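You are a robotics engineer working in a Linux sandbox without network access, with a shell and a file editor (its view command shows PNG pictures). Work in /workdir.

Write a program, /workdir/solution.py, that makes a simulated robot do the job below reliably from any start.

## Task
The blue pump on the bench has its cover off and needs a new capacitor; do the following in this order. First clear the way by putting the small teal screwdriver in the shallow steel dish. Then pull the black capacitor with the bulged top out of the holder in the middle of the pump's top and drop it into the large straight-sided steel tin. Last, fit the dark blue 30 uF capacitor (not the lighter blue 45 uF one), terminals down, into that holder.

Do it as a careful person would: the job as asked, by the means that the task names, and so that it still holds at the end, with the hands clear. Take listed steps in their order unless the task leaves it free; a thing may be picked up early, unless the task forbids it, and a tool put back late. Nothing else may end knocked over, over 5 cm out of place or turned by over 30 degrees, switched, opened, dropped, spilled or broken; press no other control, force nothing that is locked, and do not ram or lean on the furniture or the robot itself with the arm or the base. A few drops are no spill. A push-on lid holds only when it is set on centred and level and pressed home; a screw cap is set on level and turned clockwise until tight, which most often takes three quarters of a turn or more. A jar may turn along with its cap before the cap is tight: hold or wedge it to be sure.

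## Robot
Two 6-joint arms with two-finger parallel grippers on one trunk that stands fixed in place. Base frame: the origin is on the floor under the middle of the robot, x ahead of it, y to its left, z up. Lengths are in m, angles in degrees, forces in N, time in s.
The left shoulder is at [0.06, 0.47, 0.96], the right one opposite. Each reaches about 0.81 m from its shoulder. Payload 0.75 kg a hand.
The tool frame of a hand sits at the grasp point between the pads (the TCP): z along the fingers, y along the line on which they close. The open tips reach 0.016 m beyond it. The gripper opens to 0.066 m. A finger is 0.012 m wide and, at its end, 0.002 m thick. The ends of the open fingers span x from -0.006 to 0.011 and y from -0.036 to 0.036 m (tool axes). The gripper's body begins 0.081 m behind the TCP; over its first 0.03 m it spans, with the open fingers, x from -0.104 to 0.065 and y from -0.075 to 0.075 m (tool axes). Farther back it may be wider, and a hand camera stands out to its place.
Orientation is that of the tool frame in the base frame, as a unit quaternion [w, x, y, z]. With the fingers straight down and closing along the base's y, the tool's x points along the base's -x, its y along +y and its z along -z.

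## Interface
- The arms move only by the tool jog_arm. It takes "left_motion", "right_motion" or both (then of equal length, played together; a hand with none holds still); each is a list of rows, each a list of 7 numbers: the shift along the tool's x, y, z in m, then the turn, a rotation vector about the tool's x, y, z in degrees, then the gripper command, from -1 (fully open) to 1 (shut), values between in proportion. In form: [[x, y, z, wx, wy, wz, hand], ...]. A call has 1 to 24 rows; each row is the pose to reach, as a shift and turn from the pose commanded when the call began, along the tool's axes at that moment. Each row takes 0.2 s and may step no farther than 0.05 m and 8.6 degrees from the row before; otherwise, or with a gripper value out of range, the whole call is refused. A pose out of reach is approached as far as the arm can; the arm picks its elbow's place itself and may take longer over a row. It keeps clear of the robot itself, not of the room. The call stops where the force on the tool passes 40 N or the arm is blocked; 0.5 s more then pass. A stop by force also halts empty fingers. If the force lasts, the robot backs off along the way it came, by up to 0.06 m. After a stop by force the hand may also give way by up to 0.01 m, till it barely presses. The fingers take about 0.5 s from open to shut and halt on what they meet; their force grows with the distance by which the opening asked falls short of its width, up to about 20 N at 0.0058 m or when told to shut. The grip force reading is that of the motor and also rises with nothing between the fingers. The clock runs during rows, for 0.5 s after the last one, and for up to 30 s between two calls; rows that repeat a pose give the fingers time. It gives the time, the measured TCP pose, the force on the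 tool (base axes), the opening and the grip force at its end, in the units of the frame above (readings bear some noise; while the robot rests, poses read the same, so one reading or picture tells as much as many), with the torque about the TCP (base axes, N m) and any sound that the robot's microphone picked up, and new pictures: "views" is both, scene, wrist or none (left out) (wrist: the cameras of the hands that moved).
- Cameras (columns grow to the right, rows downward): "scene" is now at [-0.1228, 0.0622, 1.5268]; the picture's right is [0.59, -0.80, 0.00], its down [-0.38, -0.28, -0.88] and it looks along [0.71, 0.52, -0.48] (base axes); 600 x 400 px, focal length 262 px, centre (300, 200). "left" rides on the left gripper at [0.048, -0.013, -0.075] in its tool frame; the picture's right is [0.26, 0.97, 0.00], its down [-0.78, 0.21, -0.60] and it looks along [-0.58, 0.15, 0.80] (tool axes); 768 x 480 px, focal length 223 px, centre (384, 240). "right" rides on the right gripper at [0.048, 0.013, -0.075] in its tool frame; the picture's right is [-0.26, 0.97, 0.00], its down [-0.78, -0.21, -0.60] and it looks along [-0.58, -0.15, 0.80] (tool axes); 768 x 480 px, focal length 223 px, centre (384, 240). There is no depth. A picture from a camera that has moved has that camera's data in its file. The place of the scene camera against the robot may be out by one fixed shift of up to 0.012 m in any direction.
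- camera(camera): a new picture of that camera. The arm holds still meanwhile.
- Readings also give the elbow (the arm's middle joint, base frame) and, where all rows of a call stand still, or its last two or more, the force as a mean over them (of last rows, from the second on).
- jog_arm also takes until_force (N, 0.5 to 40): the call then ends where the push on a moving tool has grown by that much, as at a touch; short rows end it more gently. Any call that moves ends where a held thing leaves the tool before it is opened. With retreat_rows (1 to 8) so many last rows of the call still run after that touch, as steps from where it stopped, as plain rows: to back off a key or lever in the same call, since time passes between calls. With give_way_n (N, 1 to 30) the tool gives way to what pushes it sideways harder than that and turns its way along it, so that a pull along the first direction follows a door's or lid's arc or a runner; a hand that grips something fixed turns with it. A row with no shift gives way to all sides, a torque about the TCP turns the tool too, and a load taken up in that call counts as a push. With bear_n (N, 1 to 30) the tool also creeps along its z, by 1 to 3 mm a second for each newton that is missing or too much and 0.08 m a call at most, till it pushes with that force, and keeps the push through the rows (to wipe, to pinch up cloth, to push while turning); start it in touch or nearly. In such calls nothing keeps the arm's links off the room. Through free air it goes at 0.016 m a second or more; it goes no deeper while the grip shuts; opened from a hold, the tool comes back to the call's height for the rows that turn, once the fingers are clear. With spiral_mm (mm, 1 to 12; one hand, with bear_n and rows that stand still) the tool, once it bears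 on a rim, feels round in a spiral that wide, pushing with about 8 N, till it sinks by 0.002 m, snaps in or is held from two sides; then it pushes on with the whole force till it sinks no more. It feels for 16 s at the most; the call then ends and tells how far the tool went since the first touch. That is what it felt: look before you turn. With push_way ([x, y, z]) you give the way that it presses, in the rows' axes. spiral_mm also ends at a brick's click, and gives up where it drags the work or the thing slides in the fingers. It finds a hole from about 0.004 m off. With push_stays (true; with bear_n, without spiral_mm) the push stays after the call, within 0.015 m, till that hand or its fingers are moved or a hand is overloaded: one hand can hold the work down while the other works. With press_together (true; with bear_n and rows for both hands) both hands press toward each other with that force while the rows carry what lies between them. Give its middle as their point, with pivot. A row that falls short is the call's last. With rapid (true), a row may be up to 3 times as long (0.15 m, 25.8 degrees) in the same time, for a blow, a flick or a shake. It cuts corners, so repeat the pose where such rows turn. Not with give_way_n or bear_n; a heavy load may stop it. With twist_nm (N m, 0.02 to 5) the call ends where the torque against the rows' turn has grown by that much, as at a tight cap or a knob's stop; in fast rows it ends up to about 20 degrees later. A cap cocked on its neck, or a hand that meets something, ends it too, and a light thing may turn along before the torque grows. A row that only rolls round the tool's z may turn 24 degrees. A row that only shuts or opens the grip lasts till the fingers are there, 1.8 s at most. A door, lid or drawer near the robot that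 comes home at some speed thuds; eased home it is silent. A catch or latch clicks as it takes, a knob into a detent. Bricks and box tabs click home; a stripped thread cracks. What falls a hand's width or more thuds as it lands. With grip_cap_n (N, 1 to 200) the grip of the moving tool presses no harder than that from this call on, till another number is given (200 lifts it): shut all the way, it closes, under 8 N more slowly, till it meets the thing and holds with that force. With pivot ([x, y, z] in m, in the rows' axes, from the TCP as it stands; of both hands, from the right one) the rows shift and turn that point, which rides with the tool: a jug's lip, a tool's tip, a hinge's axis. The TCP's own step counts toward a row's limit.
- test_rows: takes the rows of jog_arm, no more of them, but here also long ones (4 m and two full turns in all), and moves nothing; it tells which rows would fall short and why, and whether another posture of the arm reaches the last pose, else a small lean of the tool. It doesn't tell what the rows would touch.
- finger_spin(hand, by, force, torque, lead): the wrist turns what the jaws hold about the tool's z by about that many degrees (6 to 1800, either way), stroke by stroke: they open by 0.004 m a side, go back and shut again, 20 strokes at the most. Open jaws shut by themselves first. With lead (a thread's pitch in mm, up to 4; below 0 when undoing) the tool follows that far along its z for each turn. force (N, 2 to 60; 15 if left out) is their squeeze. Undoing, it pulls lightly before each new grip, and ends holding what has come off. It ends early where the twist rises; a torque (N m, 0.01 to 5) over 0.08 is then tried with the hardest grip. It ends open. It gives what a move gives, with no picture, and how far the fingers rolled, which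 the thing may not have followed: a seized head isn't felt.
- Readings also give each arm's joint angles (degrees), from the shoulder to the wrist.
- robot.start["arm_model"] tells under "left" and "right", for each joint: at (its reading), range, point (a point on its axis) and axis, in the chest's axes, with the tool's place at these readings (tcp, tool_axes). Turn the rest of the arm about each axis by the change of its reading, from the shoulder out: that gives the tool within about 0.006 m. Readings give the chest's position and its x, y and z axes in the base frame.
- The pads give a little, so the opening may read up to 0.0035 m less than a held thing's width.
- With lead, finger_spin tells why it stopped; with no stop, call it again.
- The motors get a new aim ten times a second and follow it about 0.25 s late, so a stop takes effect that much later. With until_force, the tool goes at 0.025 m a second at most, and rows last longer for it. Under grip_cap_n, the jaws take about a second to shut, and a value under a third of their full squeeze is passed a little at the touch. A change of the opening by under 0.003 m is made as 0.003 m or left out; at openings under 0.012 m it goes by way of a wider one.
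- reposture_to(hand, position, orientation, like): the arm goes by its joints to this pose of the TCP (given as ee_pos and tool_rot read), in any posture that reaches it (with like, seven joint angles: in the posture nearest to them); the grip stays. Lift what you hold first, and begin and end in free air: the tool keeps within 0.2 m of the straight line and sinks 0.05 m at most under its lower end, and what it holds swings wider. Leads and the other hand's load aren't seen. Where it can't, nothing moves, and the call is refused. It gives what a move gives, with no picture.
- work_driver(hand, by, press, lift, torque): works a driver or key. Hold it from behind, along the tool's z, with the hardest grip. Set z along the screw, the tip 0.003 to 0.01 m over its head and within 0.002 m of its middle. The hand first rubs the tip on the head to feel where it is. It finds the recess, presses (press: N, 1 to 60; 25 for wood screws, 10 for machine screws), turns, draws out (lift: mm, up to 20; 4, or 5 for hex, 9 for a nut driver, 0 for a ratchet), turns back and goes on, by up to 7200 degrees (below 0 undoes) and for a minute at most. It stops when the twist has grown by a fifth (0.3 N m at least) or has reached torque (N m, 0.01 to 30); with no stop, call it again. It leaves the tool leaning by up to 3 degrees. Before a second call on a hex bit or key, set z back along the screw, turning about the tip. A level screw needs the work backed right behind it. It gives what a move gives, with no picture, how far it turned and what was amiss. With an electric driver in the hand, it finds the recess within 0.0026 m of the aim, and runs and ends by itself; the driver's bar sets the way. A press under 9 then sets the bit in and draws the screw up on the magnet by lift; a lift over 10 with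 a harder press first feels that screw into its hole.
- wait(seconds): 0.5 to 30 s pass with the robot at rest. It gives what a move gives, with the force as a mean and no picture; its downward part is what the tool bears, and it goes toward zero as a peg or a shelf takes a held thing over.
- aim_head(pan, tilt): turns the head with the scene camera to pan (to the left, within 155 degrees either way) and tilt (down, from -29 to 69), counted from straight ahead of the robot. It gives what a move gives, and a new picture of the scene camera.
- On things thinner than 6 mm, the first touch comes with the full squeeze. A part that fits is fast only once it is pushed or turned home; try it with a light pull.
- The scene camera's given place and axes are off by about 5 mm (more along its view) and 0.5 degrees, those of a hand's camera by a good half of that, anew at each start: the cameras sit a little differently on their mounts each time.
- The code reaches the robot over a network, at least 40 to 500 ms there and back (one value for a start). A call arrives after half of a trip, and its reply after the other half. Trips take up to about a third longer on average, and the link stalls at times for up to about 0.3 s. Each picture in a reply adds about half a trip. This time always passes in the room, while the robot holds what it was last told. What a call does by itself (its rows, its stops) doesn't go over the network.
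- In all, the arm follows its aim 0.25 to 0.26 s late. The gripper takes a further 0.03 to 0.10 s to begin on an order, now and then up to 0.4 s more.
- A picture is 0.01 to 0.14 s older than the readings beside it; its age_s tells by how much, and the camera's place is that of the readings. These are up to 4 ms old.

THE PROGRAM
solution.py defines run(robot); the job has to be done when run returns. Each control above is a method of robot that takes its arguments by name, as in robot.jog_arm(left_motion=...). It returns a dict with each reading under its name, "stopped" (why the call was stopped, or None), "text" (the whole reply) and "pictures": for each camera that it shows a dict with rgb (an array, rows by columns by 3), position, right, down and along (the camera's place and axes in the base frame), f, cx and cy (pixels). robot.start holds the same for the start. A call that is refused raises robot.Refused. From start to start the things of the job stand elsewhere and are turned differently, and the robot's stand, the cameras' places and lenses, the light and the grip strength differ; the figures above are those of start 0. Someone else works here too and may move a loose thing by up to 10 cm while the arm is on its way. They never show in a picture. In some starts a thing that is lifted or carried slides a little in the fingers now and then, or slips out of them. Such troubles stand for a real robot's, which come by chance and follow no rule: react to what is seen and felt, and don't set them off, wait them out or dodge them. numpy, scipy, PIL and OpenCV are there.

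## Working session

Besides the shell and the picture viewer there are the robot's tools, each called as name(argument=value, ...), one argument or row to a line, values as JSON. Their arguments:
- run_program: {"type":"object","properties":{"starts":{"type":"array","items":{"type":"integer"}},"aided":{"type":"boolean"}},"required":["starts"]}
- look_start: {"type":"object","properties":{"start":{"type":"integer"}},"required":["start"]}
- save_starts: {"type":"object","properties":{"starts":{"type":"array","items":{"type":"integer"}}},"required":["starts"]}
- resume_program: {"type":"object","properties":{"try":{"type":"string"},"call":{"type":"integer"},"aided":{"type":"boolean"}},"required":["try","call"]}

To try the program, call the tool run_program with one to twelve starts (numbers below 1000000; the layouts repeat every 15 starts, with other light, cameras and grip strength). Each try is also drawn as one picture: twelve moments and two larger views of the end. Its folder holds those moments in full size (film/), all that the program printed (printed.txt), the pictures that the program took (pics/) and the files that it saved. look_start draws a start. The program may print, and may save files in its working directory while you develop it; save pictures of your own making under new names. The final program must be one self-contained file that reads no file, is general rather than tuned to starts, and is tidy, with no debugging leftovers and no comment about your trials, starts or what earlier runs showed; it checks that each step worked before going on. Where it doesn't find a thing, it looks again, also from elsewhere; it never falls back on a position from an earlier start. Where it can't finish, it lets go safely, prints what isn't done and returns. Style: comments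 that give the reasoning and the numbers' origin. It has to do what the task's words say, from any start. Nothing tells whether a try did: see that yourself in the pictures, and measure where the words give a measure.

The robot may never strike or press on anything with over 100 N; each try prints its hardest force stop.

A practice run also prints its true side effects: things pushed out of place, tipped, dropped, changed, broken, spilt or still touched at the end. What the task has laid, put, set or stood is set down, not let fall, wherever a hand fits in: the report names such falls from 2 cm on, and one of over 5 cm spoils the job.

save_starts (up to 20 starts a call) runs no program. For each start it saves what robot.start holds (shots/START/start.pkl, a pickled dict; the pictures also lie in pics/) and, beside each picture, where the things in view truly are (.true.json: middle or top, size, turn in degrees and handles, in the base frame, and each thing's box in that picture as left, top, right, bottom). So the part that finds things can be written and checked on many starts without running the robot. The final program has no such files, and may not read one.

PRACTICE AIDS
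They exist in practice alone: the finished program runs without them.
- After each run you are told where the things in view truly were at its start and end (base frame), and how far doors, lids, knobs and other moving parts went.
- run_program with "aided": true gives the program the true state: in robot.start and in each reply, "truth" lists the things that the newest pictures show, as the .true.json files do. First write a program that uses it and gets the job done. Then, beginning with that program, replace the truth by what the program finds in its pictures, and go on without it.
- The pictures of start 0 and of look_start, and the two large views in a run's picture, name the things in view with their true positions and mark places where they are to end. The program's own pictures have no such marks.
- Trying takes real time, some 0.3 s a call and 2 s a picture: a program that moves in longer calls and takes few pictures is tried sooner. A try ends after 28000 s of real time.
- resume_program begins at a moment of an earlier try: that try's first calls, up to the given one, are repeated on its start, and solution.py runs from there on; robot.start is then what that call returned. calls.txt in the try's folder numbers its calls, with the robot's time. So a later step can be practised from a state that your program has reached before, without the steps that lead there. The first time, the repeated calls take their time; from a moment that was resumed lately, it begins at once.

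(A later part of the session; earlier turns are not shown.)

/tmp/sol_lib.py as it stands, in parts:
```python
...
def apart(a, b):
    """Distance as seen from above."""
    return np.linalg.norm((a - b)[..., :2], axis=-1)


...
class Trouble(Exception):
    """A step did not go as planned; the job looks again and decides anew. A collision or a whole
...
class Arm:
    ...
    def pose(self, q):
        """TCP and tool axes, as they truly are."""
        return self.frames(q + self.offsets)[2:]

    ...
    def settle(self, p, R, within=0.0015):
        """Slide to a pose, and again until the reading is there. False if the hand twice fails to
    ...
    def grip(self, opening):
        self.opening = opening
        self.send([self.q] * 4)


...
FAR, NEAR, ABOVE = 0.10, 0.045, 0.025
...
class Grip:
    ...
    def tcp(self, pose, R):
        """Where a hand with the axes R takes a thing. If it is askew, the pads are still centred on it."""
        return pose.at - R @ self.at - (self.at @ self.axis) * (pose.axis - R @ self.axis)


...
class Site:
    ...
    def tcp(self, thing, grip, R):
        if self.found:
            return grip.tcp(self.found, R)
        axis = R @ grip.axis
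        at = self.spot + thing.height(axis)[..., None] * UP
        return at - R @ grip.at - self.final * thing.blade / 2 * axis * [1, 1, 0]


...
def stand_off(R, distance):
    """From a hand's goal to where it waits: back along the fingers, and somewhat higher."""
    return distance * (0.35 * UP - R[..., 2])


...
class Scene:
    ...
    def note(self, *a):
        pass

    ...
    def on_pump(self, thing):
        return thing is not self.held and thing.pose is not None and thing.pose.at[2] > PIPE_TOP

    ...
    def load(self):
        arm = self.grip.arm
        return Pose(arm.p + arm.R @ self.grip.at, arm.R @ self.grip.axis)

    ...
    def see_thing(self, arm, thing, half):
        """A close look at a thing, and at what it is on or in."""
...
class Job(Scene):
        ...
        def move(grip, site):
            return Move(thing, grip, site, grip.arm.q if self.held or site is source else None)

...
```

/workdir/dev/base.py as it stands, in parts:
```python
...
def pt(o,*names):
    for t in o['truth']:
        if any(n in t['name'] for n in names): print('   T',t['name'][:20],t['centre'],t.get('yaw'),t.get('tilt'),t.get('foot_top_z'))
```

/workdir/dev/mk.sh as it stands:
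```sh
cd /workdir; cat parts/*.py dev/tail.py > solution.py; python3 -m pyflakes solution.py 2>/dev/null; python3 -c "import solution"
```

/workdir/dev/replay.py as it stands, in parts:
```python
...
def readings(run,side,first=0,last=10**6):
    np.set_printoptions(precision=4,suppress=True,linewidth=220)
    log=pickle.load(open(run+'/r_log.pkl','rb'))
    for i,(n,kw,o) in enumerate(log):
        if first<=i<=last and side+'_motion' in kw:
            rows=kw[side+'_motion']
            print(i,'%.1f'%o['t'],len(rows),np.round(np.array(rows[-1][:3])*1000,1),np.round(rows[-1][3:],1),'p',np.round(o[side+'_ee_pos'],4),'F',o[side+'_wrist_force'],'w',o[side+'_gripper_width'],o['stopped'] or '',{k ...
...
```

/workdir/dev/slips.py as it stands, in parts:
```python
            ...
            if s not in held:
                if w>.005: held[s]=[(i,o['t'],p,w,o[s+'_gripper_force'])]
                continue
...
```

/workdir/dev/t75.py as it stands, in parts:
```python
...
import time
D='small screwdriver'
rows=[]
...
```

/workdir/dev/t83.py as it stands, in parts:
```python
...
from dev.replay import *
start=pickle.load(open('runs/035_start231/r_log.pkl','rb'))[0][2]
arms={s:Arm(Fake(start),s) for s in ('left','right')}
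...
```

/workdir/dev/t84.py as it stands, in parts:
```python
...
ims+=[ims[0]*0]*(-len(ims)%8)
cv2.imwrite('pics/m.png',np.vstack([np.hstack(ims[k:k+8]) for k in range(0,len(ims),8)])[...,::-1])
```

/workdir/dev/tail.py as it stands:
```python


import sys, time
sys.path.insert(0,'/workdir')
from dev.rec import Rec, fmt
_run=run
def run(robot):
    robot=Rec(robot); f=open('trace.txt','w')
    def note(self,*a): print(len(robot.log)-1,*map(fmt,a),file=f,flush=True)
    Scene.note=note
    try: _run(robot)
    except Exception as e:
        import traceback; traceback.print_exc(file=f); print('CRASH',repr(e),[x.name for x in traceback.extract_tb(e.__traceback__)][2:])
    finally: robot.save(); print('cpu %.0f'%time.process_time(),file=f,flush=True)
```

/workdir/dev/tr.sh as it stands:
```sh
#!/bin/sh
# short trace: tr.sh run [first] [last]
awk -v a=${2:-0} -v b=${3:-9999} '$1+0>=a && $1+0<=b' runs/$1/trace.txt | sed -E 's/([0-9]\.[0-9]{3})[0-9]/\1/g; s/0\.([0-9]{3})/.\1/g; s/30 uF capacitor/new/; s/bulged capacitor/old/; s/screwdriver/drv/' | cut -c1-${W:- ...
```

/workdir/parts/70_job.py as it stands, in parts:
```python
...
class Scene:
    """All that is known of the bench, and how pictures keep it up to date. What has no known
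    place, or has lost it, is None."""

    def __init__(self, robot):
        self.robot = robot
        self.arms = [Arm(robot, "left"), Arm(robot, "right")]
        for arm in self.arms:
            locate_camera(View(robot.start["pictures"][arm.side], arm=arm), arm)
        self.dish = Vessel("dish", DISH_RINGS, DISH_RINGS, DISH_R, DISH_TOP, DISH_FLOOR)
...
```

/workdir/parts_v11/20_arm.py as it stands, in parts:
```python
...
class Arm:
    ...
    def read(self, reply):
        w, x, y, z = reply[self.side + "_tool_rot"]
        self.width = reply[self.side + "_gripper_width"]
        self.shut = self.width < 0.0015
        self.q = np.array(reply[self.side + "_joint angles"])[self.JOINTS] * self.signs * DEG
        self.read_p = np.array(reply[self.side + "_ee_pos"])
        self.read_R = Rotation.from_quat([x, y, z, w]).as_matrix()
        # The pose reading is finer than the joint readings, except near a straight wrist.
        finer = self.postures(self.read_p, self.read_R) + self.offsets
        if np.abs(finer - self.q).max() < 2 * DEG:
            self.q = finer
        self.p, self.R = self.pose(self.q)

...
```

```bash
cd /workdir && python3 - <<'E'
from dev.replay import *
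ims=[]
for st,s in ((256,'left'),(255,'left'),(262,'left'),(257,'left'),(254,'right')):
    run='runs/039_start%d'%st; log=pickle.load(open(run+'/r_log.pkl','rb')); print(st); k=0
    for i,(n,kw,o) in enumerate(log):
        if s+'_motion' in kw and kw[s+'_motion'][-1][-1]>.99 and k<4:
            k+=1
            t=[x for x in o.get('truth') or [] if x['name']=='small screwdriver']
            print(' ',i,np.round(o[s+'_ee_pos'],4),o[s+'_gripper_width'],o[s+'_gripper_force'],(o['stopped'] or '')[:20],t and (t[0]['centre'],t[0]['yaw'],t[0]['tilt'],t[0]['foot_top_z']))
            if k==1: first=i
    c=[i for i,l in enumerate(log) if l[0]=='camera']
    for j in ([i for i in c if i<first][-1],[i for i in c if i>first][0]):
        a=np.array(log[j][2]['pictures'][s]['rgb'])[110:340,284:484].copy(); a=cv2.resize(a,None,fx=1.4,fy=1.4,interpolation=cv2.INTER_CUBIC)
        cv2.putText(a,'%d %d'%(st,j),(3,16),0,.6,(0,255,0),2); ims.append(a)
cv2.imwrite('pics/m.png',np.vstack([np.hstack(ims[0::2]),np.hstack(ims[1::2])])[...,::-1])
E
W=150 dev/tr.sh 039_start259 5 30 | grep -v " drv (("; python3 -c "
from dev.replay import *
readings('runs/039_start259','left',8,22)"
```

```text
256
  20 [0.43 0.02 1.1 ] 0.005 32.7  ([0.477, 0.013, 1.1], 170.0, 24, [1.089, 1.11])
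  21 [0.43 0.02 1.13] 0.0 26.1 stopped in row 3 (le ([0.475, 0.016, 1.1], 171.0, 41, [1.09, 1.11])
  37 [0.43 0.02 1.1 ] 0.005 33.2  ([0.475, 0.016, 1.1], 173.0, 42, [1.09, 1.11])
  38 [0.43 0.02 1.13] 0.005 33.0  ([0.476, 0.015, 1.131], 173.0, 42, [1.12, 1.141])
255
  20 [0.28 0.75 1.11] 0.0051 31.0  ([0.326, 0.771, 1.1], -147.0, 26, [1.088, 1.111])
  21 [0.28 0.75 1.14] 0.0051 31.0  ([0.326, 0.77, 1.129], -147.0, 26, [1.117, 1.14])
  23 [0.28 0.75 1.21] 0.0 24.6 stopped in row 2 (le ([0.24, 0.826, 1.1], -136.0, 5, [1.092, 1.108])
  45 [0.2  0.8  1.11] 0.0055 31.5  ([0.24, 0.826, 1.1], -137.0, 2, [1.093, 1.107])
262
  20 [0.37 0.68 1.11] 0.0053 20.5  ([0.392, 0.704, 1.1], -132.0, 9, [1.092, 1.108])
  21 [0.37 0.68 1.14] 0.0 16.7 stopped in row 3 (le ([0.391, 0.703, 1.1], -132.0, 9, [1.092, 1.108])
  34 [0.36 0.67 1.11] 0.0053 21.1  ([0.389, 0.705, 1.1], -129.0, 12, [1.092, 1.108])
  35 [0.36 0.67 1.14] 0.0053 21.2  ([0.389, 0.706, 1.128], -129.0, 12, [1.12, 1.136])
257
  16 [0.43 0.12 1.11] 0.0052 33.4  ([0.475, 0.114, 1.1], 171.0, 11, [1.091, 1.109])
  17 [0.43 0.12 1.14] 0.0052 32.7  ([0.474, 0.114, 1.131], 171.0, 11, [1.122, 1.14])
  19 [0.43 0.12 1.17] 0.0052 32.7  ([0.473, 0.114, 1.16], 171.0, 11, [1.151, 1.169])
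  20 [0.34 0.02 0.92] 0.0052 33.2  ([0.377, -0.004, 0.907], 145.0, 14, [0.891, 0.922])
254
  29 [ 0.54 -0.01  1.1 ] 0.0053 32.9  ([0.583, -0.001, 1.101], -151.0, 28, [1.089, 1.114])
  30 [ 0.54 -0.01  1.13] 0.0049 32.6  ([0.582, -0.001, 1.13], -149.0, 31, [1.118, 1.141])
  31 [ 0.54 -0.01  1.13] 0.0049 32.3  ([0.583, 0.0, 1.132], -149.0, 30, [1.121, 1.144])
  33 [ 0.45 -0.11  1.26] 0.0049 33.2  ([0.492, -0.095, 1.255], -149.0, 30, [1.243, 1.267])
5 deck 0.75 [.561 .262 1.084] [.033 .018 .999] [.000 .000 .000 .000 .000 .000]
5 drv 2 (0.86 [.545 .221 1.099] [.997 -.069 .000])
5 plan 6.04 2.98 3.06 left 148.00 4.70 tight True [.453 .069 .792] 0.00 -30.00
7 deck 0.79 [.571 .267 1.091] [-.002 .001 1.000] [.001 -.055 -.231 1.816 -.701 .294]
7 drv 2 (0.87 [.545 .229 1.099] [1.000 .000 .000])
7 plan 6.19 3.13 3.07 left 148.00 4.70 tight True [.453 .069 .792] 0.00 -30.00
9 deck 0.80 [.570 .279 1.095] [.018 .009 .999] [0.0 -0.2 -0.2 3.1 0.1 -1.3]
9 drv 2 (0.86 [.563 .229 1.099] [1.000 .000 .000])
11 deck 0.87 [.573 .278 1.092] [-.001 .008 1.000] [-0.0 -0.1 0.3 3.2 -0.8 -1.3]
11 drv 2 (0.87 [.579 .230 1.099] [1.000 .000 .000])
16 trouble the left arm was stopped in row 1 (left hand): the force on the tool passed its limit at 40 N (the readings are from after the stop); the c
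17 trouble no way is found to move the drv
22 deck 0.76 [.572 .280 1.092] [-.011 .001 .999] [-0.0 -0.1 0.3 3.4 -0.7 -1.3]
22 drv 2 (0.87 [.579 .230 1.099] [1.000 .000 .000])
22 plan 14.42 10.60 3.81 left 28.00 4.70 tight True [.453 .069 .792] 0.00 -36.00
26 deck 0.63 [.574 .278 1.092] [.000 .016 .999] [-0.0 -0.2 0.2 3.3 -0.5 -1.3]
26 drv 2 (0.83 [.582 .231 1.099] [1.000 .000 .000])
26 plan 13.17 9.34 3.83 left 28.00 4.70 tight True [.453 .069 .792] 0.00 -42.00
29 deck 0.58 [.573 .281 1.092] [.000 .024 .999] [-0.0 -0.2 0.2 3.6 -0.3 -1.4]
29 drv 3 (0.55 [.572 .234 1.099] [.997 .069 .000])
29 drv ()
29 drv 0 None
29 trouble the drv is not where it was
8 19.2 2 [-7.7 -4.3 62. ] [-2.8  0.8  0.7  0. ] p [0.456  0.2232 1.1539] F [13.4, -11.7, 9.5] w 0.0319  
10 21.0 2 [15.   1.2 27.7] [ 0.2 -0.7  0.3  0. ] p [0.4766 0.2232 1.147 ] F [-14.5, 8.6, -9.4] w 0.0319  
12 23.4 4 [0. 0. 0.] [0.  0.  0.  0.3] p [0.4769 0.2227 1.1474] F [-11.7, 6.2, -6.8] w 0.0221  
13 24.6 3 [11.9 -3.4 24.9] [ 0.   0.1 -0.1  0.3] p [0.4986 0.2228 1.1325] F [-14.4, 8.6, -8.2] w 0.0221  
14 25.9 3 [-4.8 -3.9 30.7] [ 0.7 -0.4 -0.   0.3] p [0.5112 0.2202 1.1208] F [3.0, -5.0, 16.9] w 0.0221  
15 27.0 2 [-7.9 -2.7  9.7] [ 0.8 -2.3 -0.3  0.3] p [0.5112 0.2207 1.1205] F [-7.9, 2.6, 8.7] w 0.0228  
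16 28.2 1 [-6.  -2.3  9.6] [ 0.7 -1.8  0.8  0.3] p [0.511  0.2202 1.1207] F [-0.7, 0.6, -1.6] w 0.0221 stopped in row 1 (left hand): the force on the tool passed its limit at 40 N (the readings are from after the stop); the commanded pose is now the measured one 
17 29.9 5 [  9.1   2.8 -69.1] [-0.6  1.   0.5  0.3] p [0.488  0.2214 1.1712] F [1.7, -0.4, -8.1] w 0.0221  
18 33.1 5 [  4.6   6.  -41.4] [ 0.8 -1.5  1.1  0.3] p [0.462  0.2247 1.2252] F [-14.3, 11.6, -16.4] w 0.0221  
19 35.2 7 [ -62.2 -241.4  -41.5] [  3.4  10.8 -31.5   0.3] p [0.4222 0.4717 1.2147] F [10.6, -1.3, 10.7] w 0.0221  
21 38.4 6 [-21.5 209.3  43.2] [-5.9 -0.5 32.2 -1. ] p [0.5018 0.2775 1.236 ] F [-13.7, 7.2, -15.5] w 0.066  
```

View /workdir/pics/m.png

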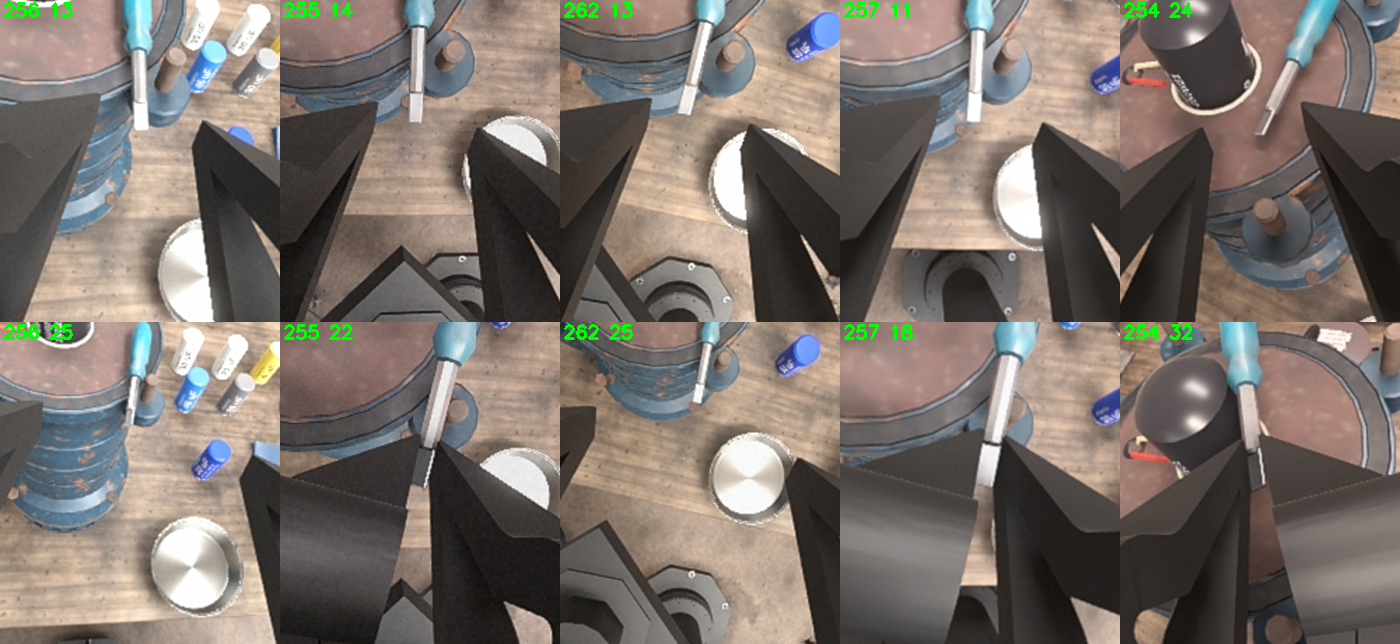

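```bash
cd /workdir && python3 - <<'E'
from dev.ed import sub
sub('70','''        # Nearly shut fingers would hide the thing.
        for distance in (NEAR, 0.035 if grip.tight else 0.012):
            before = thing.pose
            arm.settle(grip.tcp(before, R) + stand_off(R, distance), R, 0.003)
            self.see_thing(arm, thing, 0.14)
            if apart(thing.pose.at, before.at) > 0.02 or thing.pose.axis @ before.axis < 0.9:
                raise Trouble(f"the {thing.name} has moved")
''','''        # The way past the studs and the holder is only free for the place on the deck that was planned for.
        on_deck = thing.pose.at - self.deck
        # Nearly shut fingers would hide the thing.
        for distance in (NEAR, 0.035 if grip.tight else 0.012):
            before = thing.pose
            arm.settle(grip.tcp(before, R) + stand_off(R, distance), R, 0.003)
            self.see_thing(arm, thing, 0.14)
            self.note("shift", thing.name, self.on_pump(thing), 1000 * apart(thing.pose.at - self.deck, on_deck))
            if (apart(thing.pose.at, before.at) > 0.02 or thing.pose.axis @ before.axis < 0.9
                    or self.on_pump(thing) and apart(thing.pose.at - self.deck, on_deck) > 0.008):
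                raise Trouble(f"the {thing.name} has moved")
''')
sub('70','''                return sum(move(grip, site).cost for site in (start, end) if site)
''','''                taking = move(grip, start).cost if start else 0
                return taking if np.isinf(taking) else taking + move(grip, end).cost
''')
E
sh dev/mk.sh; python3 -m dev.sim 0 1 14
```

```text
0 scr l 60/49>102/59 1.7+0.3 d0 E85 g33 | bul l 72/44>-84/44 0.7+0.8 d30 E69 g37 | 30  l 102/35>72/35 0.8+0.3 d0 E65 g25 out -0.16 rows 285 cpu 4
1 scr r 19/29>-42/49 4.6+1.2 d0 E48 g17[ 0 -3 -7] | bul l -29/31>36/31 0.7+0.2 via | bul r 36/44>-66/44 0.8+0.8 d30 E60 g23[ 0 -4 -7] | 30  r -18/40>29/40 0.9+0.3 via | 30  l 36/31>-29/31 0.7+0.5 d0 E49 g21[ 0 -3 -7] out -0.17 rows 563 cpu 19
14 scr r 19/29>-47/49 3.8+1.2 d0 E54 g17[ 0 -3 -7] | bul r 36/15>-54/31 4.3+1.8 d30 E47 g7[ 0  3 -7] | 30  r -42/40>29/40 0.9+0.3 via | 30  l 36/24>-29/24 1.7+3.3 d0 E33 g10[ 0 -3 -7] out -0.16 rows 460 cpu 22
```

run_program(
  starts=[265,266,267,268,269,270,271,272,273,274],
  aided=true,
)

```text
start 265: the program ran to its end; ended at 165 s after 106 calls; force stops 0; side effects: none; picture: runs/040_start265/film.png
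truly, at the start (base frame, m): small screwdriver middle [0.463, 0.775, 1.1], turned -135.0 degrees; nut dish middle [0.522, 0.632, 0.801], turned -49.0 degrees; bulged capacitor middle [0.46, 0.841, 1.094], turned 175.0 degrees; scrap tin middle [0.647, 0.5, 0.825], turned -162.0 degrees; new dark blue thirty microfarad capacitor middle [0.712, 0.759, 0.822], turned -161.0 degrees; blue submersible pump middle [0.433, 0.87, 0.947], turned 135.0 degrees; blue pump cord middle [0.367, 1.003, 0.897]
truly, at the end (base frame, m): small screwdriver middle [0.522, 0.635, 0.801], turned -97.0 degrees; nut dish middle [0.522, 0.632, 0.801], turned -49.0 degrees; bulged capacitor middle [0.663, 0.517, 0.832], turned 55.0 degrees; scrap tin middle [0.648, 0.501, 0.825], turned -162.0 degrees; new dark blue thirty microfarad capacitor middle [0.46, 0.842, 1.091], turned -179.0 degrees; blue pump capacitor holder top [0.46, 0.841, 1.049], turned 135.0 degrees
truly, parts that move: blue pump impeller turns from 0 (shut) to 360 (open) degrees: 0 at the start, 0 to 0 on the way, -0 at the end; vice jaw slides from 0 (shut) to 80 (open) mm: 0 at the start, 0 to 0 on the way, 0 at the end; inner race of the new bearing turns from 0 (shut) to 360 (open) degrees: -0 at the start, -0 to -0 on the way, -0 at the end
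All three steps are done.

start 266: the program ran to its end; ended at 146 s after 99 calls; force stops 0; side effects: none; picture: runs/040_start266/film.png
truly, at the start (base frame, m): small screwdriver middle [0.392, 0.705, 1.1], turned -135.0 degrees; nut dish middle [0.45, 0.559, 0.801], turned -144.0 degrees; bulged capacitor middle [0.389, 0.771, 1.094], turned 175.0 degrees; scrap tin middle [0.559, 0.373, 0.825], turned -20.0 degrees; new dark blue thirty microfarad capacitor middle [0.593, 0.651, 0.822], turned 101.0 degrees; blue submersible pump middle [0.363, 0.8, 0.947], turned 135.0 degrees
truly, at the end (base frame, m): small screwdriver middle [0.448, 0.56, 0.801], turned -82.0 degrees; nut dish middle [0.45, 0.559, 0.801], turned -144.0 degrees; bulged capacitor middle [0.563, 0.374, 0.829], turned 1.0 degrees; scrap tin middle [0.559, 0.373, 0.825], turned -20.0 degrees; new dark blue thirty microfarad capacitor middle [0.388, 0.77, 1.091], turned 89.0 degrees; blue submersible pump middle [0.363, 0.8, 0.947], turned 135.0 degrees
truly, parts that move: vice jaw slides from 0 (shut) to 80 (open) mm: 0 at the start, 0 to 0 on the way, 0 at the end; blue pump impeller turns from 0 (shut) to 360 (open) degrees: 0 at the start, 0 to 0 on the way, 0 at the end
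All three steps are done.

start 267: the program ran to its end; ended at 380 s after 211 calls; force stops 0; side effects: none; picture: runs/040_start267/film.png
truly, at the start (base frame, m): small screwdriver middle [0.475, 0.121, 1.1], turned 180.0 degrees; nut dish middle [0.393, -0.057, 0.801], turned 72.0 degrees; bulged capacitor middle [0.52, 0.17, 1.094], turned 130.0 degrees; scrap tin middle [0.421, -0.231, 0.825], turned 91.0 degrees; new dark blue thirty microfarad capacitor middle [0.541, -0.017, 0.822], turned 43.0 degrees; vice jaw middle [0.42, -0.605, 0.85], slid to 0.0 (shut 0.0, open 0.08); blue pump cord middle [0.569, 0.35, 0.897]; vice screw bar middle [0.42, -0.68, 0.826], turned to -0.0 degrees (shut 0.0, open 200.0); blue submersible pump middle [0.522, 0.209, 0.947], turned 90.0 degrees
truly, at the end (base frame, m): small screwdriver middle [0.395, -0.058, 0.801], turned 149.0 degrees; nut dish middle [0.393, -0.057, 0.801], turned 72.0 degrees; bulged capacitor middle [0.418, -0.231, 0.829], turned 45.0 degrees; scrap tin middle [0.421, -0.231, 0.825], turned 91.0 degrees; new dark blue thirty microfarad capacitor middle [0.52, 0.171, 1.091], turned 23.0 degrees; blue pump cord middle [0.569, 0.35, 0.897]; vice jaw middle [0.42, -0.605, 0.85], slid to 0.0 (shut 0.0, open 0.08); blue submersible pump middle [0.522, 0.209, 0.947], turned 90.0 degrees; vice screw bar middle [0.42, -0.68, 0.826], turned to -0.0 degrees (shut 0.0, open 200.0)
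truly, parts that move: vice jaw slides from 0 (shut) to 80 (open) mm: 0 at the start, 0 to 0 on the way, 0 at the end; vice screw bar turns from 0 (shut) to 200 (open) degrees: -0 at the start, -0 to -0 on the way, -0 at the end; blue pump impeller turns from 0 (shut) to 360 (open) degrees: 0 at the start, 0 to 0 on the way, -0 at the end; inner race of the new bearing turns from 0 (shut) to 360 (open) degrees: -0 at the start, -0 to -0 on the way, -0 at the end
Trying again, as the left arm was stopped in row 1 (left hand): the held thing left the tool; the commanded pose is now the measured one.
Trying again, as the left arm was stopped in row 1 (left hand): the held thing left the tool; the commanded pose is now the measured one.
All three steps are done.

start 268: the program ran to its end; ended at 148 s after 112 calls; force stops 0; side effects: none; picture: runs/040_start268/film.png
truly, at the start (base frame, m): small screwdriver middle [0.392, 0.775, 1.1], turned -135.0 degrees; nut dish middle [0.449, 0.627, 0.801], turned -125.0 degrees; scrap tin middle [0.587, 0.503, 0.825], turned -107.0 degrees; new dark blue thirty microfarad capacitor middle [0.649, 0.692, 0.822], turned -93.0 degrees
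truly, at the end (base frame, m): small screwdriver middle [0.45, 0.627, 0.801], turned -90.0 degrees; nut dish middle [0.449, 0.627, 0.801], turned -125.0 degrees; bulged capacitor middle [0.588, 0.499, 0.829], turned 40.0 degrees; scrap tin middle [0.587, 0.503, 0.825], turned -107.0 degrees; new dark blue thirty microfarad capacitor middle [0.39, 0.841, 1.091], turned -70.0 degrees
truly, parts that move: blue pump impeller turns from 0 (shut) to 360 (open) degrees: -0 at the start, -0 to -0 on the way, -0 at the end; vice jaw slides from 0 (shut) to 80 (open) mm: 0 at the start, 0 to 0 on the way, 0 at the end; inner race of the new bearing turns from 0 (shut) to 360 (open) degrees: -0 at the start, -0 to -0 on the way, -0 at the end
Trying again, as the left arm was stopped in row 1 (left hand): the held thing left the tool; the commanded pose is now the measured one.
All three steps are done.

start 269: the program ran to its end; ended at 283 s after 179 calls; force stops 0; side effects: none; picture: runs/040_start269/film.png
truly, at the start (base frame, m): small screwdriver middle [0.525, -0.029, 1.1], turned 180.0 degrees; nut dish middle [0.444, -0.159, 0.801], turned 179.0 degrees; bulged capacitor middle [0.57, 0.02, 1.094], turned 130.0 degrees; scrap tin middle [0.458, -0.349, 0.825], turned 105.0 degrees; new dark blue thirty microfarad capacitor middle [0.586, -0.268, 0.822], turned -76.0 degrees
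truly, at the end (base frame, m): small screwdriver middle [0.443, -0.163, 0.801], turned 131.0 degrees; nut dish middle [0.444, -0.159, 0.801], turned 179.0 degrees; bulged capacitor middle [0.453, -0.344, 0.829], turned 20.0 degrees; scrap tin middle [0.458, -0.349, 0.825], turned 105.0 degrees; new dark blue thirty microfarad capacitor middle [0.569, 0.02, 1.091], turned -34.0 degrees; blue pump plug middle [0.506, 0.4, 0.95], turned 90.0 degrees; oil jug middle [0.552, 0.5, 0.838], turned 90.0 degrees
truly, parts that move: blue pump impeller turns from 0 (shut) to 360 (open) degrees: 0 at the start, 0 to 0 on the way, 0 at the end; orange breaker lever turns from -32 (shut) to 32 (open) degrees: -32 at the start, -32 to -32 on the way, -32 at the end; vice jaw slides from 0 (shut) to 80 (open) mm: 0 at the start, 0 to 0 on the way, 0 at the end; inner race of the new bearing turns from 0 (shut) to 360 (open) degrees: -0 at the start, -0 to -0 on the way, -0 at the end
All three steps are done.

start 270: the program ran to its end; ended at 233 s after 141 calls; force stops 0; side effects: none; picture: runs/040_start270/film.png
truly, at the start (base frame, m): small screwdriver middle [0.321, 0.775, 1.1], turned -135.0 degrees; nut dish middle [0.375, 0.585, 0.801], turned -53.0 degrees; bulged capacitor middle [0.318, 0.841, 1.094], turned 175.0 degrees; scrap tin middle [0.53, 0.479, 0.825], turned -46.0 degrees; new dark blue thirty microfarad capacitor middle [0.532, 0.788, 0.822], turned -93.0 degrees; blue submersible pump middle [0.292, 0.87, 0.947], turned 135.0 degrees; blue pump cord middle [0.226, 1.003, 0.897]; blue pump plug middle [0.005, 1.065, 0.95], turned 135.0 degrees
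truly, at the end (base frame, m): small screwdriver middle [0.375, 0.585, 0.801], turned 139.0 degrees; nut dish middle [0.375, 0.585, 0.801], turned -53.0 degrees; bulged capacitor middle [0.531, 0.481, 0.829], turned 49.0 degrees; scrap tin middle [0.53, 0.479, 0.825], turned -46.0 degrees; new dark blue thirty microfarad capacitor middle [0.317, 0.842, 1.091], turned -128.0 degrees; blue pump capacitor holder top [0.318, 0.841, 1.049], turned 135.0 degrees
truly, parts that move: blue pump impeller turns from 0 (shut) to 360 (open) degrees: 0 at the start, 0 to 0 on the way, 0 at the end; inner race of the new bearing turns from 0 (shut) to 360 (open) degrees: -0 at the start, -0 to -0 on the way, -0 at the end; vice jaw slides from 0 (shut) to 80 (open) mm: 0 at the start, 0 to 0 on the way, 0 at the end
Trying again, as the left arm was stopped in row 2 (left hand): the held thing left the tool; the commanded pose is now the measured one.
Trying again, as the left arm was stopped in row 2 (left hand): the held thing left the tool; the commanded pose is now the measured one.
All three steps are done.

start 271: the program ran to its end; ended at 483 s after 201 calls; force stops 0; side effects: none; picture: runs/040_start271/film.png
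truly, at the start (base frame, m): small screwdriver middle [0.475, 0.021, 1.1], turned 180.0 degrees; nut dish middle [0.379, -0.133, 0.801], turned 3.0 degrees; bulged capacitor middle [0.52, 0.07, 1.094], turned 130.0 degrees; scrap tin middle [0.406, -0.333, 0.825], turned -50.0 degrees; new dark blue thirty microfarad capacitor middle [0.556, -0.172, 0.822], turned 130.0 degrees; vice jaw middle [0.42, -0.705, 0.85], slid to 0.0 (shut 0.0, open 0.08); blue pump cord middle [0.569, 0.25, 0.897]
truly, at the end (base frame, m): small screwdriver middle [0.533, 0.043, 1.1], turned 179.0 degrees; nut dish middle [0.379, -0.133, 0.801], turned 3.0 degrees; bulged capacitor middle [0.52, 0.07, 1.094], turned 130.0 degrees; scrap tin middle [0.406, -0.333, 0.825], turned -50.0 degrees; new dark blue thirty microfarad capacitor middle [0.556, -0.172, 0.822], turned 130.0 degrees; blue pump plug middle [0.456, 0.45, 0.95], turned 90.0 degrees; oil jug middle [0.502, 0.55, 0.838], turned 90.0 degrees; blue pump cord middle [0.569, 0.25, 0.897]; vice jaw middle [0.42, -0.705, 0.85], slid to 0.0 (shut 0.0, open 0.08)
truly, parts that move: vice jaw slides from 0 (shut) to 80 (open) mm: 0 at the start, 0 to 0 on the way, 0 at the end; blue pump impeller turns from 0 (shut) to 360 (open) degrees: 0 at the start, 0 to 0 on the way, 0 at the end; orange breaker lever turns from -32 (shut) to 32 (open) degrees: -32 at the start, -32 to -32 on the way, -32 at the end; inner race of the new bearing turns from 0 (shut) to 360 (open) degrees: -0 at the start, -0 to -0 on the way, -0 at the end; vice screw bar turns from 0 (shut) to 200 (open) degrees: -0 at the start, -0 to -0 on the way, -0 at the end
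Trying again, as the screwdriver has moved.
Trying again, as no way is found to move the screwdriver.
Trying again, as no way is found to move the screwdriver.
Trying again, as the search did not find the screwdriver.
Trying again, as no way is found to move the screwdriver.
Trying again, as no way is found to move the screwdriver.
Trying again, as the search did not find the screwdriver.
Trying again, as no way is found to move the screwdriver.
Trying again, as no way is found to move the screwdriver.
Trying again, as the search did not find the screwdriver.
Not done: put the screwdriver in the dish; drop the bulged capacitor into the tin; fit the 30 uF capacitor.

start 272: the program ran to its end; ended at 221 s after 128 calls; force stops 0; side effects: none; picture: runs/040_start272/film.png
truly, at the start (base frame, m): small screwdriver middle [0.475, 0.121, 1.1], turned 180.0 degrees; nut dish middle [0.385, -0.02, 0.801], turned 90.0 degrees; bulged capacitor middle [0.52, 0.17, 1.094], turned 130.0 degrees; scrap tin middle [0.388, -0.198, 0.825], turned 20.0 degrees; new dark blue thirty microfarad capacitor middle [0.566, -0.114, 0.822], turned 161.0 degrees; vice jaw middle [0.42, -0.605, 0.85], slid to 0.0 (shut 0.0, open 0.08); blue pump cord middle [0.569, 0.35, 0.897]; vice screw bar middle [0.42, -0.68, 0.826], turned to -0.0 degrees (shut 0.0, open 200.0); blue submersible pump middle [0.522, 0.209, 0.947], turned 90.0 degrees
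truly, at the end (base frame, m): small screwdriver middle [0.387, -0.021, 0.801], turned 144.0 degrees; nut dish middle [0.385, -0.02, 0.801], turned 90.0 degrees; bulged capacitor middle [0.4, -0.208, 0.829], turned 104.0 degrees; scrap tin middle [0.389, -0.199, 0.825], turned 20.0 degrees; new dark blue thirty microfarad capacitor middle [0.519, 0.169, 1.091], turned 130.0 degrees; blue pump capacitor holder top [0.52, 0.17, 1.049], turned 90.0 degrees; blue pump cord middle [0.569, 0.35, 0.897]; vice jaw middle [0.42, -0.605, 0.85], slid to 0.0 (shut 0.0, open 0.08); blue submersible pump middle [0.522, 0.209, 0.947], turned 90.0 degrees; oil jug middle [0.502, 0.65, 0.838], turned 90.0 degrees; vice screw bar middle [0.42, -0.68, 0.826], turned to -0.0 degrees (shut 0.0, open 200.0)
truly, parts that move: vice jaw slides from 0 (shut) to 80 (open) mm: 0 at the start, 0 to 0 on the way, 0 at the end; vice screw bar turns from 0 (shut) to 200 (open) degrees: -0 at the start, -0 to -0 on the way, -0 at the end; blue pump impeller turns from 0 (shut) to 360 (open) degrees: 0 at the start, 0 to 0 on the way, 0 at the end; inner race of the new bearing turns from 0 (shut) to 360 (open) degrees: -0 at the start, -0 to -0 on the way, -0 at the end
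All three steps are done.

start 273: the program ran to its end; ended at 1047 s after 438 calls; force stops 0; side effects: none; picture: runs/040_start273/film.png
truly, at the start (base frame, m): small screwdriver middle [0.475, 0.021, 1.1], turned 180.0 degrees; nut dish middle [0.365, -0.116, 0.801], turned -84.0 degrees; bulged capacitor middle [0.52, 0.07, 1.094], turned 130.0 degrees; scrap tin middle [0.403, -0.315, 0.825], turned 131.0 degrees; new dark blue thirty microfarad capacitor middle [0.567, -0.152, 0.822], turned 26.0 degrees; vice jaw middle [0.42, -0.705, 0.85], slid to 0.0 (shut 0.0, open 0.08); blue pump cord middle [0.569, 0.25, 0.897]
truly, at the end (base frame, m): small screwdriver middle [0.628, -0.121, 0.787], turned 174.0 degrees; nut dish middle [0.364, -0.117, 0.801], turned -84.0 degrees; bulged capacitor middle [0.52, 0.07, 1.094], turned 130.0 degrees; scrap tin middle [0.403, -0.315, 0.825], turned 131.0 degrees; new dark blue thirty microfarad capacitor middle [0.567, -0.152, 0.822], turned 26.0 degrees; blue pump plug middle [0.456, 0.45, 0.95], turned 90.0 degrees; oil jug middle [0.502, 0.55, 0.838], turned 90.0 degrees; blue pump cord middle [0.569, 0.25, 0.897]; vice jaw middle [0.42, -0.705, 0.85], slid to 0.0 (shut 0.0, open 0.08)
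truly, parts that move: vice jaw slides from 0 (shut) to 80 (open) mm: 0 at the start, 0 to 0 on the way, 0 at the end; blue pump impeller turns from 0 (shut) to 360 (open) degrees: 0 at the start, 0 to 0 on the way, -0 at the end; orange breaker lever turns from -32 (shut) to 32 (open) degrees: -32 at the start, -32 to -32 on the way, -32 at the end; inner race of the new bearing turns from 0 (shut) to 360 (open) degrees: -0 at the start, -0 to -0 on the way, -0 at the end
Trying again, as the right arm was stopped in row 1 (right hand): the held thing left the tool; the commanded pose is now the measured one.
Trying again, as the right arm was stopped in row 3 (right hand): the held thing left the tool; the commanded pose is now the measured one.
Trying again, as the right arm was stopped in row 3 (right hand): the held thing left the tool; the commanded pose is now the measured one.
Trying again, as no way is found to move the screwdriver.
Trying again, as no way is found to move the screwdriver.
Trying again, as the search did not find the screwdriver.
Trying again, as no way is found to move the screwdriver.
Trying again, as no way is found to move the screwdriver.
Trying again, as the search did not find the screwdriver.
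Trying again, as no way is found to move the screwdriver.
Trying again, as no way is found to move the screwdriver.
Trying again, as the search did not find the screwdriver.
Not done: put the screwdriver in the dish; drop the bulged capacitor into the tin; fit the 30 uF capacitor.

start 274: the program ran to its end; ended at 216 s after 140 calls; force stops 0; side effects: none; picture: runs/040_start274/film.png
truly, at the start (base frame, m): small screwdriver middle [0.525, 0.221, 1.1], turned 180.0 degrees; nut dish middle [0.435, 0.08, 0.801], turned 90.0 degrees; bulged capacitor middle [0.57, 0.27, 1.094], turned 130.0 degrees; scrap tin middle [0.476, -0.132, 0.825], turned -96.0 degrees; new dark blue thirty microfarad capacitor middle [0.575, 0.133, 0.822], turned 116.0 degrees; vice jaw middle [0.47, -0.505, 0.85], slid to 0.0 (shut 0.0, open 0.08); vice screw bar middle [0.47, -0.58, 0.826], turned to -0.0 degrees (shut 0.0, open 200.0); blue submersible pump middle [0.572, 0.309, 0.947], turned 90.0 degrees; blue pump cord middle [0.619, 0.45, 0.897]
truly, at the end (base frame, m): small screwdriver middle [0.437, 0.084, 0.801], turned -168.0 degrees; nut dish middle [0.435, 0.08, 0.801], turned 90.0 degrees; bulged capacitor middle [0.476, -0.138, 0.829], turned 63.0 degrees; scrap tin middle [0.478, -0.134, 0.825], turned -96.0 degrees; new dark blue thirty microfarad capacitor middle [0.569, 0.268, 1.091], turned 54.0 degrees; vice jaw middle [0.47, -0.505, 0.85], slid to 0.0 (shut 0.0, open 0.08); blue pump cord middle [0.619, 0.45, 0.897]; blue submersible pump middle [0.572, 0.309, 0.947], turned 90.0 degrees; vice screw bar middle [0.47, -0.58, 0.826], turned to -0.0 degrees (shut 0.0, open 200.0)
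truly, parts that move: vice jaw slides from 0 (shut) to 80 (open) mm: 0 at the start, 0 to 0 on the way, 0 at the end; vice screw bar turns from 0 (shut) to 200 (open) degrees: -0 at the start, -0 to -0 on the way, -0 at the end; blue pump impeller turns from 0 (shut) to 360 (open) degrees: 0 at the start, 0 to 0 on the way, 0 at the end; inner race of the new bearing turns from 0 (shut) to 360 (open) degrees: -0 at the start, -0 to -0 on the way, -0 at the end
Trying again, as the screwdriver has moved.
Trying again, as the left arm was stopped in row 3 (left hand): the held thing left the tool; the commanded pose is now the measured one.
All three steps are done.
```

```bash
cd /workdir && cat > dev/drv.py <<'E'
"""Truth of a thing along the calls of a try where the grip is shut.  drv.py run [name]"""
from dev.replay import *
run='runs/'+sys.argv[1]; name=sys.argv[2] if len(sys.argv)>2 else 'screwdriver'
log=pickle.load(open(run+'/r_log.pkl','rb')); was=0
np.set_printoptions(precision=4,suppress=True,linewidth=220)
for i,(n,kw,o) in enumerate(log[:int(sys.argv[3]) if len(sys.argv)>3 else None]):
    for s in ('left','right'):
        if s+'_motion' in kw:
            shut=kw[s+'_motion'][-1][-1]>.99
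            if shut or was:
                t=[x for x in o.get('truth') or [] if name in x['name']]
                print(i,s[0],'t%.1f'%o['t'],len(kw[s+'_motion']),np.round(o[s+'_ee_pos'],4),o[s+'_gripper_width'],o[s+'_gripper_force'],(o['stopped'] or '')[:16],t and (t[0]['centre'],t[0]['yaw'],t[0]['tilt']))
            was=shut
E
python3 -m dev.drv 040_start273 screwdriver 140; grep -h shift runs/040*/trace.txt | grep screwdriver | grep True | awk '{printf "%s ",$NF}'; echo; grep "plan\|trouble" runs/040_start273/trace.txt | cut -c1-130 | head -20
```

```text
16 r t41.5 4 [0.4804 0.0248 1.1044] 0.013 33.3  ([0.474, 0.021, 1.1], -162.0, 27)
17 r t42.8 3 [0.4798 0.0239 1.1316] 0.014 0.1  ([0.475, 0.02, 1.113], -160.0, 26)
19 r t44.4 6 [0.4798 0.0236 1.1304] 0.0 25.6 stopped in row 1 ([0.466, 0.036, 1.1], -166.0, 146)
20 r t46.0 4 [0.4799 0.0239 1.1309] 0.032 0.0  ([0.466, 0.036, 1.1], -166.0, 146)
32 r t67.9 4 [0.4415 0.0278 1.1056] 0.005 33.0  ([0.466, 0.037, 1.1], -156.0, 144)
33 r t69.9 3 [0.4434 0.0274 1.1299] 0.0 25.2 stopped in row 3 ([0.463, 0.033, 1.1], -159.0, 153)
34 r t71.6 4 [0.4434 0.0274 1.13  ] 0.032 0.0  ([0.463, 0.033, 1.1], -159.0, 153)
49 r t97.6 4 [0.4377 0.0266 1.1066] 0.005 32.5  ([0.461, 0.04, 1.1], -141.0, 155)
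50 r t98.8 3 [0.4367 0.0248 1.1371] 0.005 33.0  ([0.46, 0.038, 1.13], -141.0, 155)
52 r t101.3 3 [ 0.4423 -0.034   1.1995] 0.0 26.0 stopped in row 3 ([0.634, -0.099, 0.796], 174.0, 47)
53 r t102.9 4 [ 0.4422 -0.0339  1.1997] 0.032 0.0  ([0.628, -0.121, 0.787], 174.0, 151)
0.41 0.95 0.23 0.19 0.62 0.99 0.76 0.96 0.84 0.82 0.57 0.42 0.49 0.49 63.10 0.32 0.33 0.39 0.83 0.27 0.20 1.22 1.48 50.58 1.93 2.00 0.88 0.86 
5 plan 5.72 4.47 1.25 right 120.00 0.00  True [0.3751 -0.1289 0.7920] 0.00 -42.00
9 plan 5.59 4.34 1.25 right 120.00 0.00  True [0.3751 -0.1289 0.7920] 0.00 -42.00
18 plan 1.36 None 1.36 right 120.00 0.00  True [0.3751 -0.1289 0.7920] 0.00 -42.00
19 trouble the right arm was stopped in row 1 (right hand): the held thing left the tool; the commanded pose is now the measured o
21 plan 5.57 4.32 1.25 right 120.00 0.00  True [0.3751 -0.1289 0.7920] 0.00 -42.00
23 plan 6.78 3.81 2.98 right 120.00 3.20 tight True [0.3751 -0.1289 0.7920] 0.00 -24.00
33 trouble the right arm was stopped in row 3 (right hand): the held thing left the tool; the commanded pose is now the measured o
35 plan 6.74 3.74 3.01 right 120.00 3.20 tight True [0.3751 -0.1289 0.7920] 0.00 -12.00
37 plan 6.74 4.01 2.73 right 124.00 3.20 tight True [0.3751 -0.1289 0.7920] 0.00 -42.00
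51 plan 1.17 None 1.17 right 124.00 0.00  True [0.3751 -0.1289 0.7920] 0.00 -36.00
52 trouble the right arm was stopped in row 3 (right hand): the held thing left the tool; the commanded pose is now the measured o
88 trouble no way is found to move the screwdriver
121 trouble no way is found to move the screwdriver
176 trouble the search did not find the screwdriver
211 trouble no way is found to move the screwdriver
248 plan 10.65 9.16 1.49 right 28.00 0.00  True [0.3642 -0.1188 0.7920] 0.00 -24.00
251 trouble no way is found to move the screwdriver
307 trouble the search did not find the screwdriver
346 trouble no way is found to move the screwdriver
381 trouble no way is found to move the screwdriver
```

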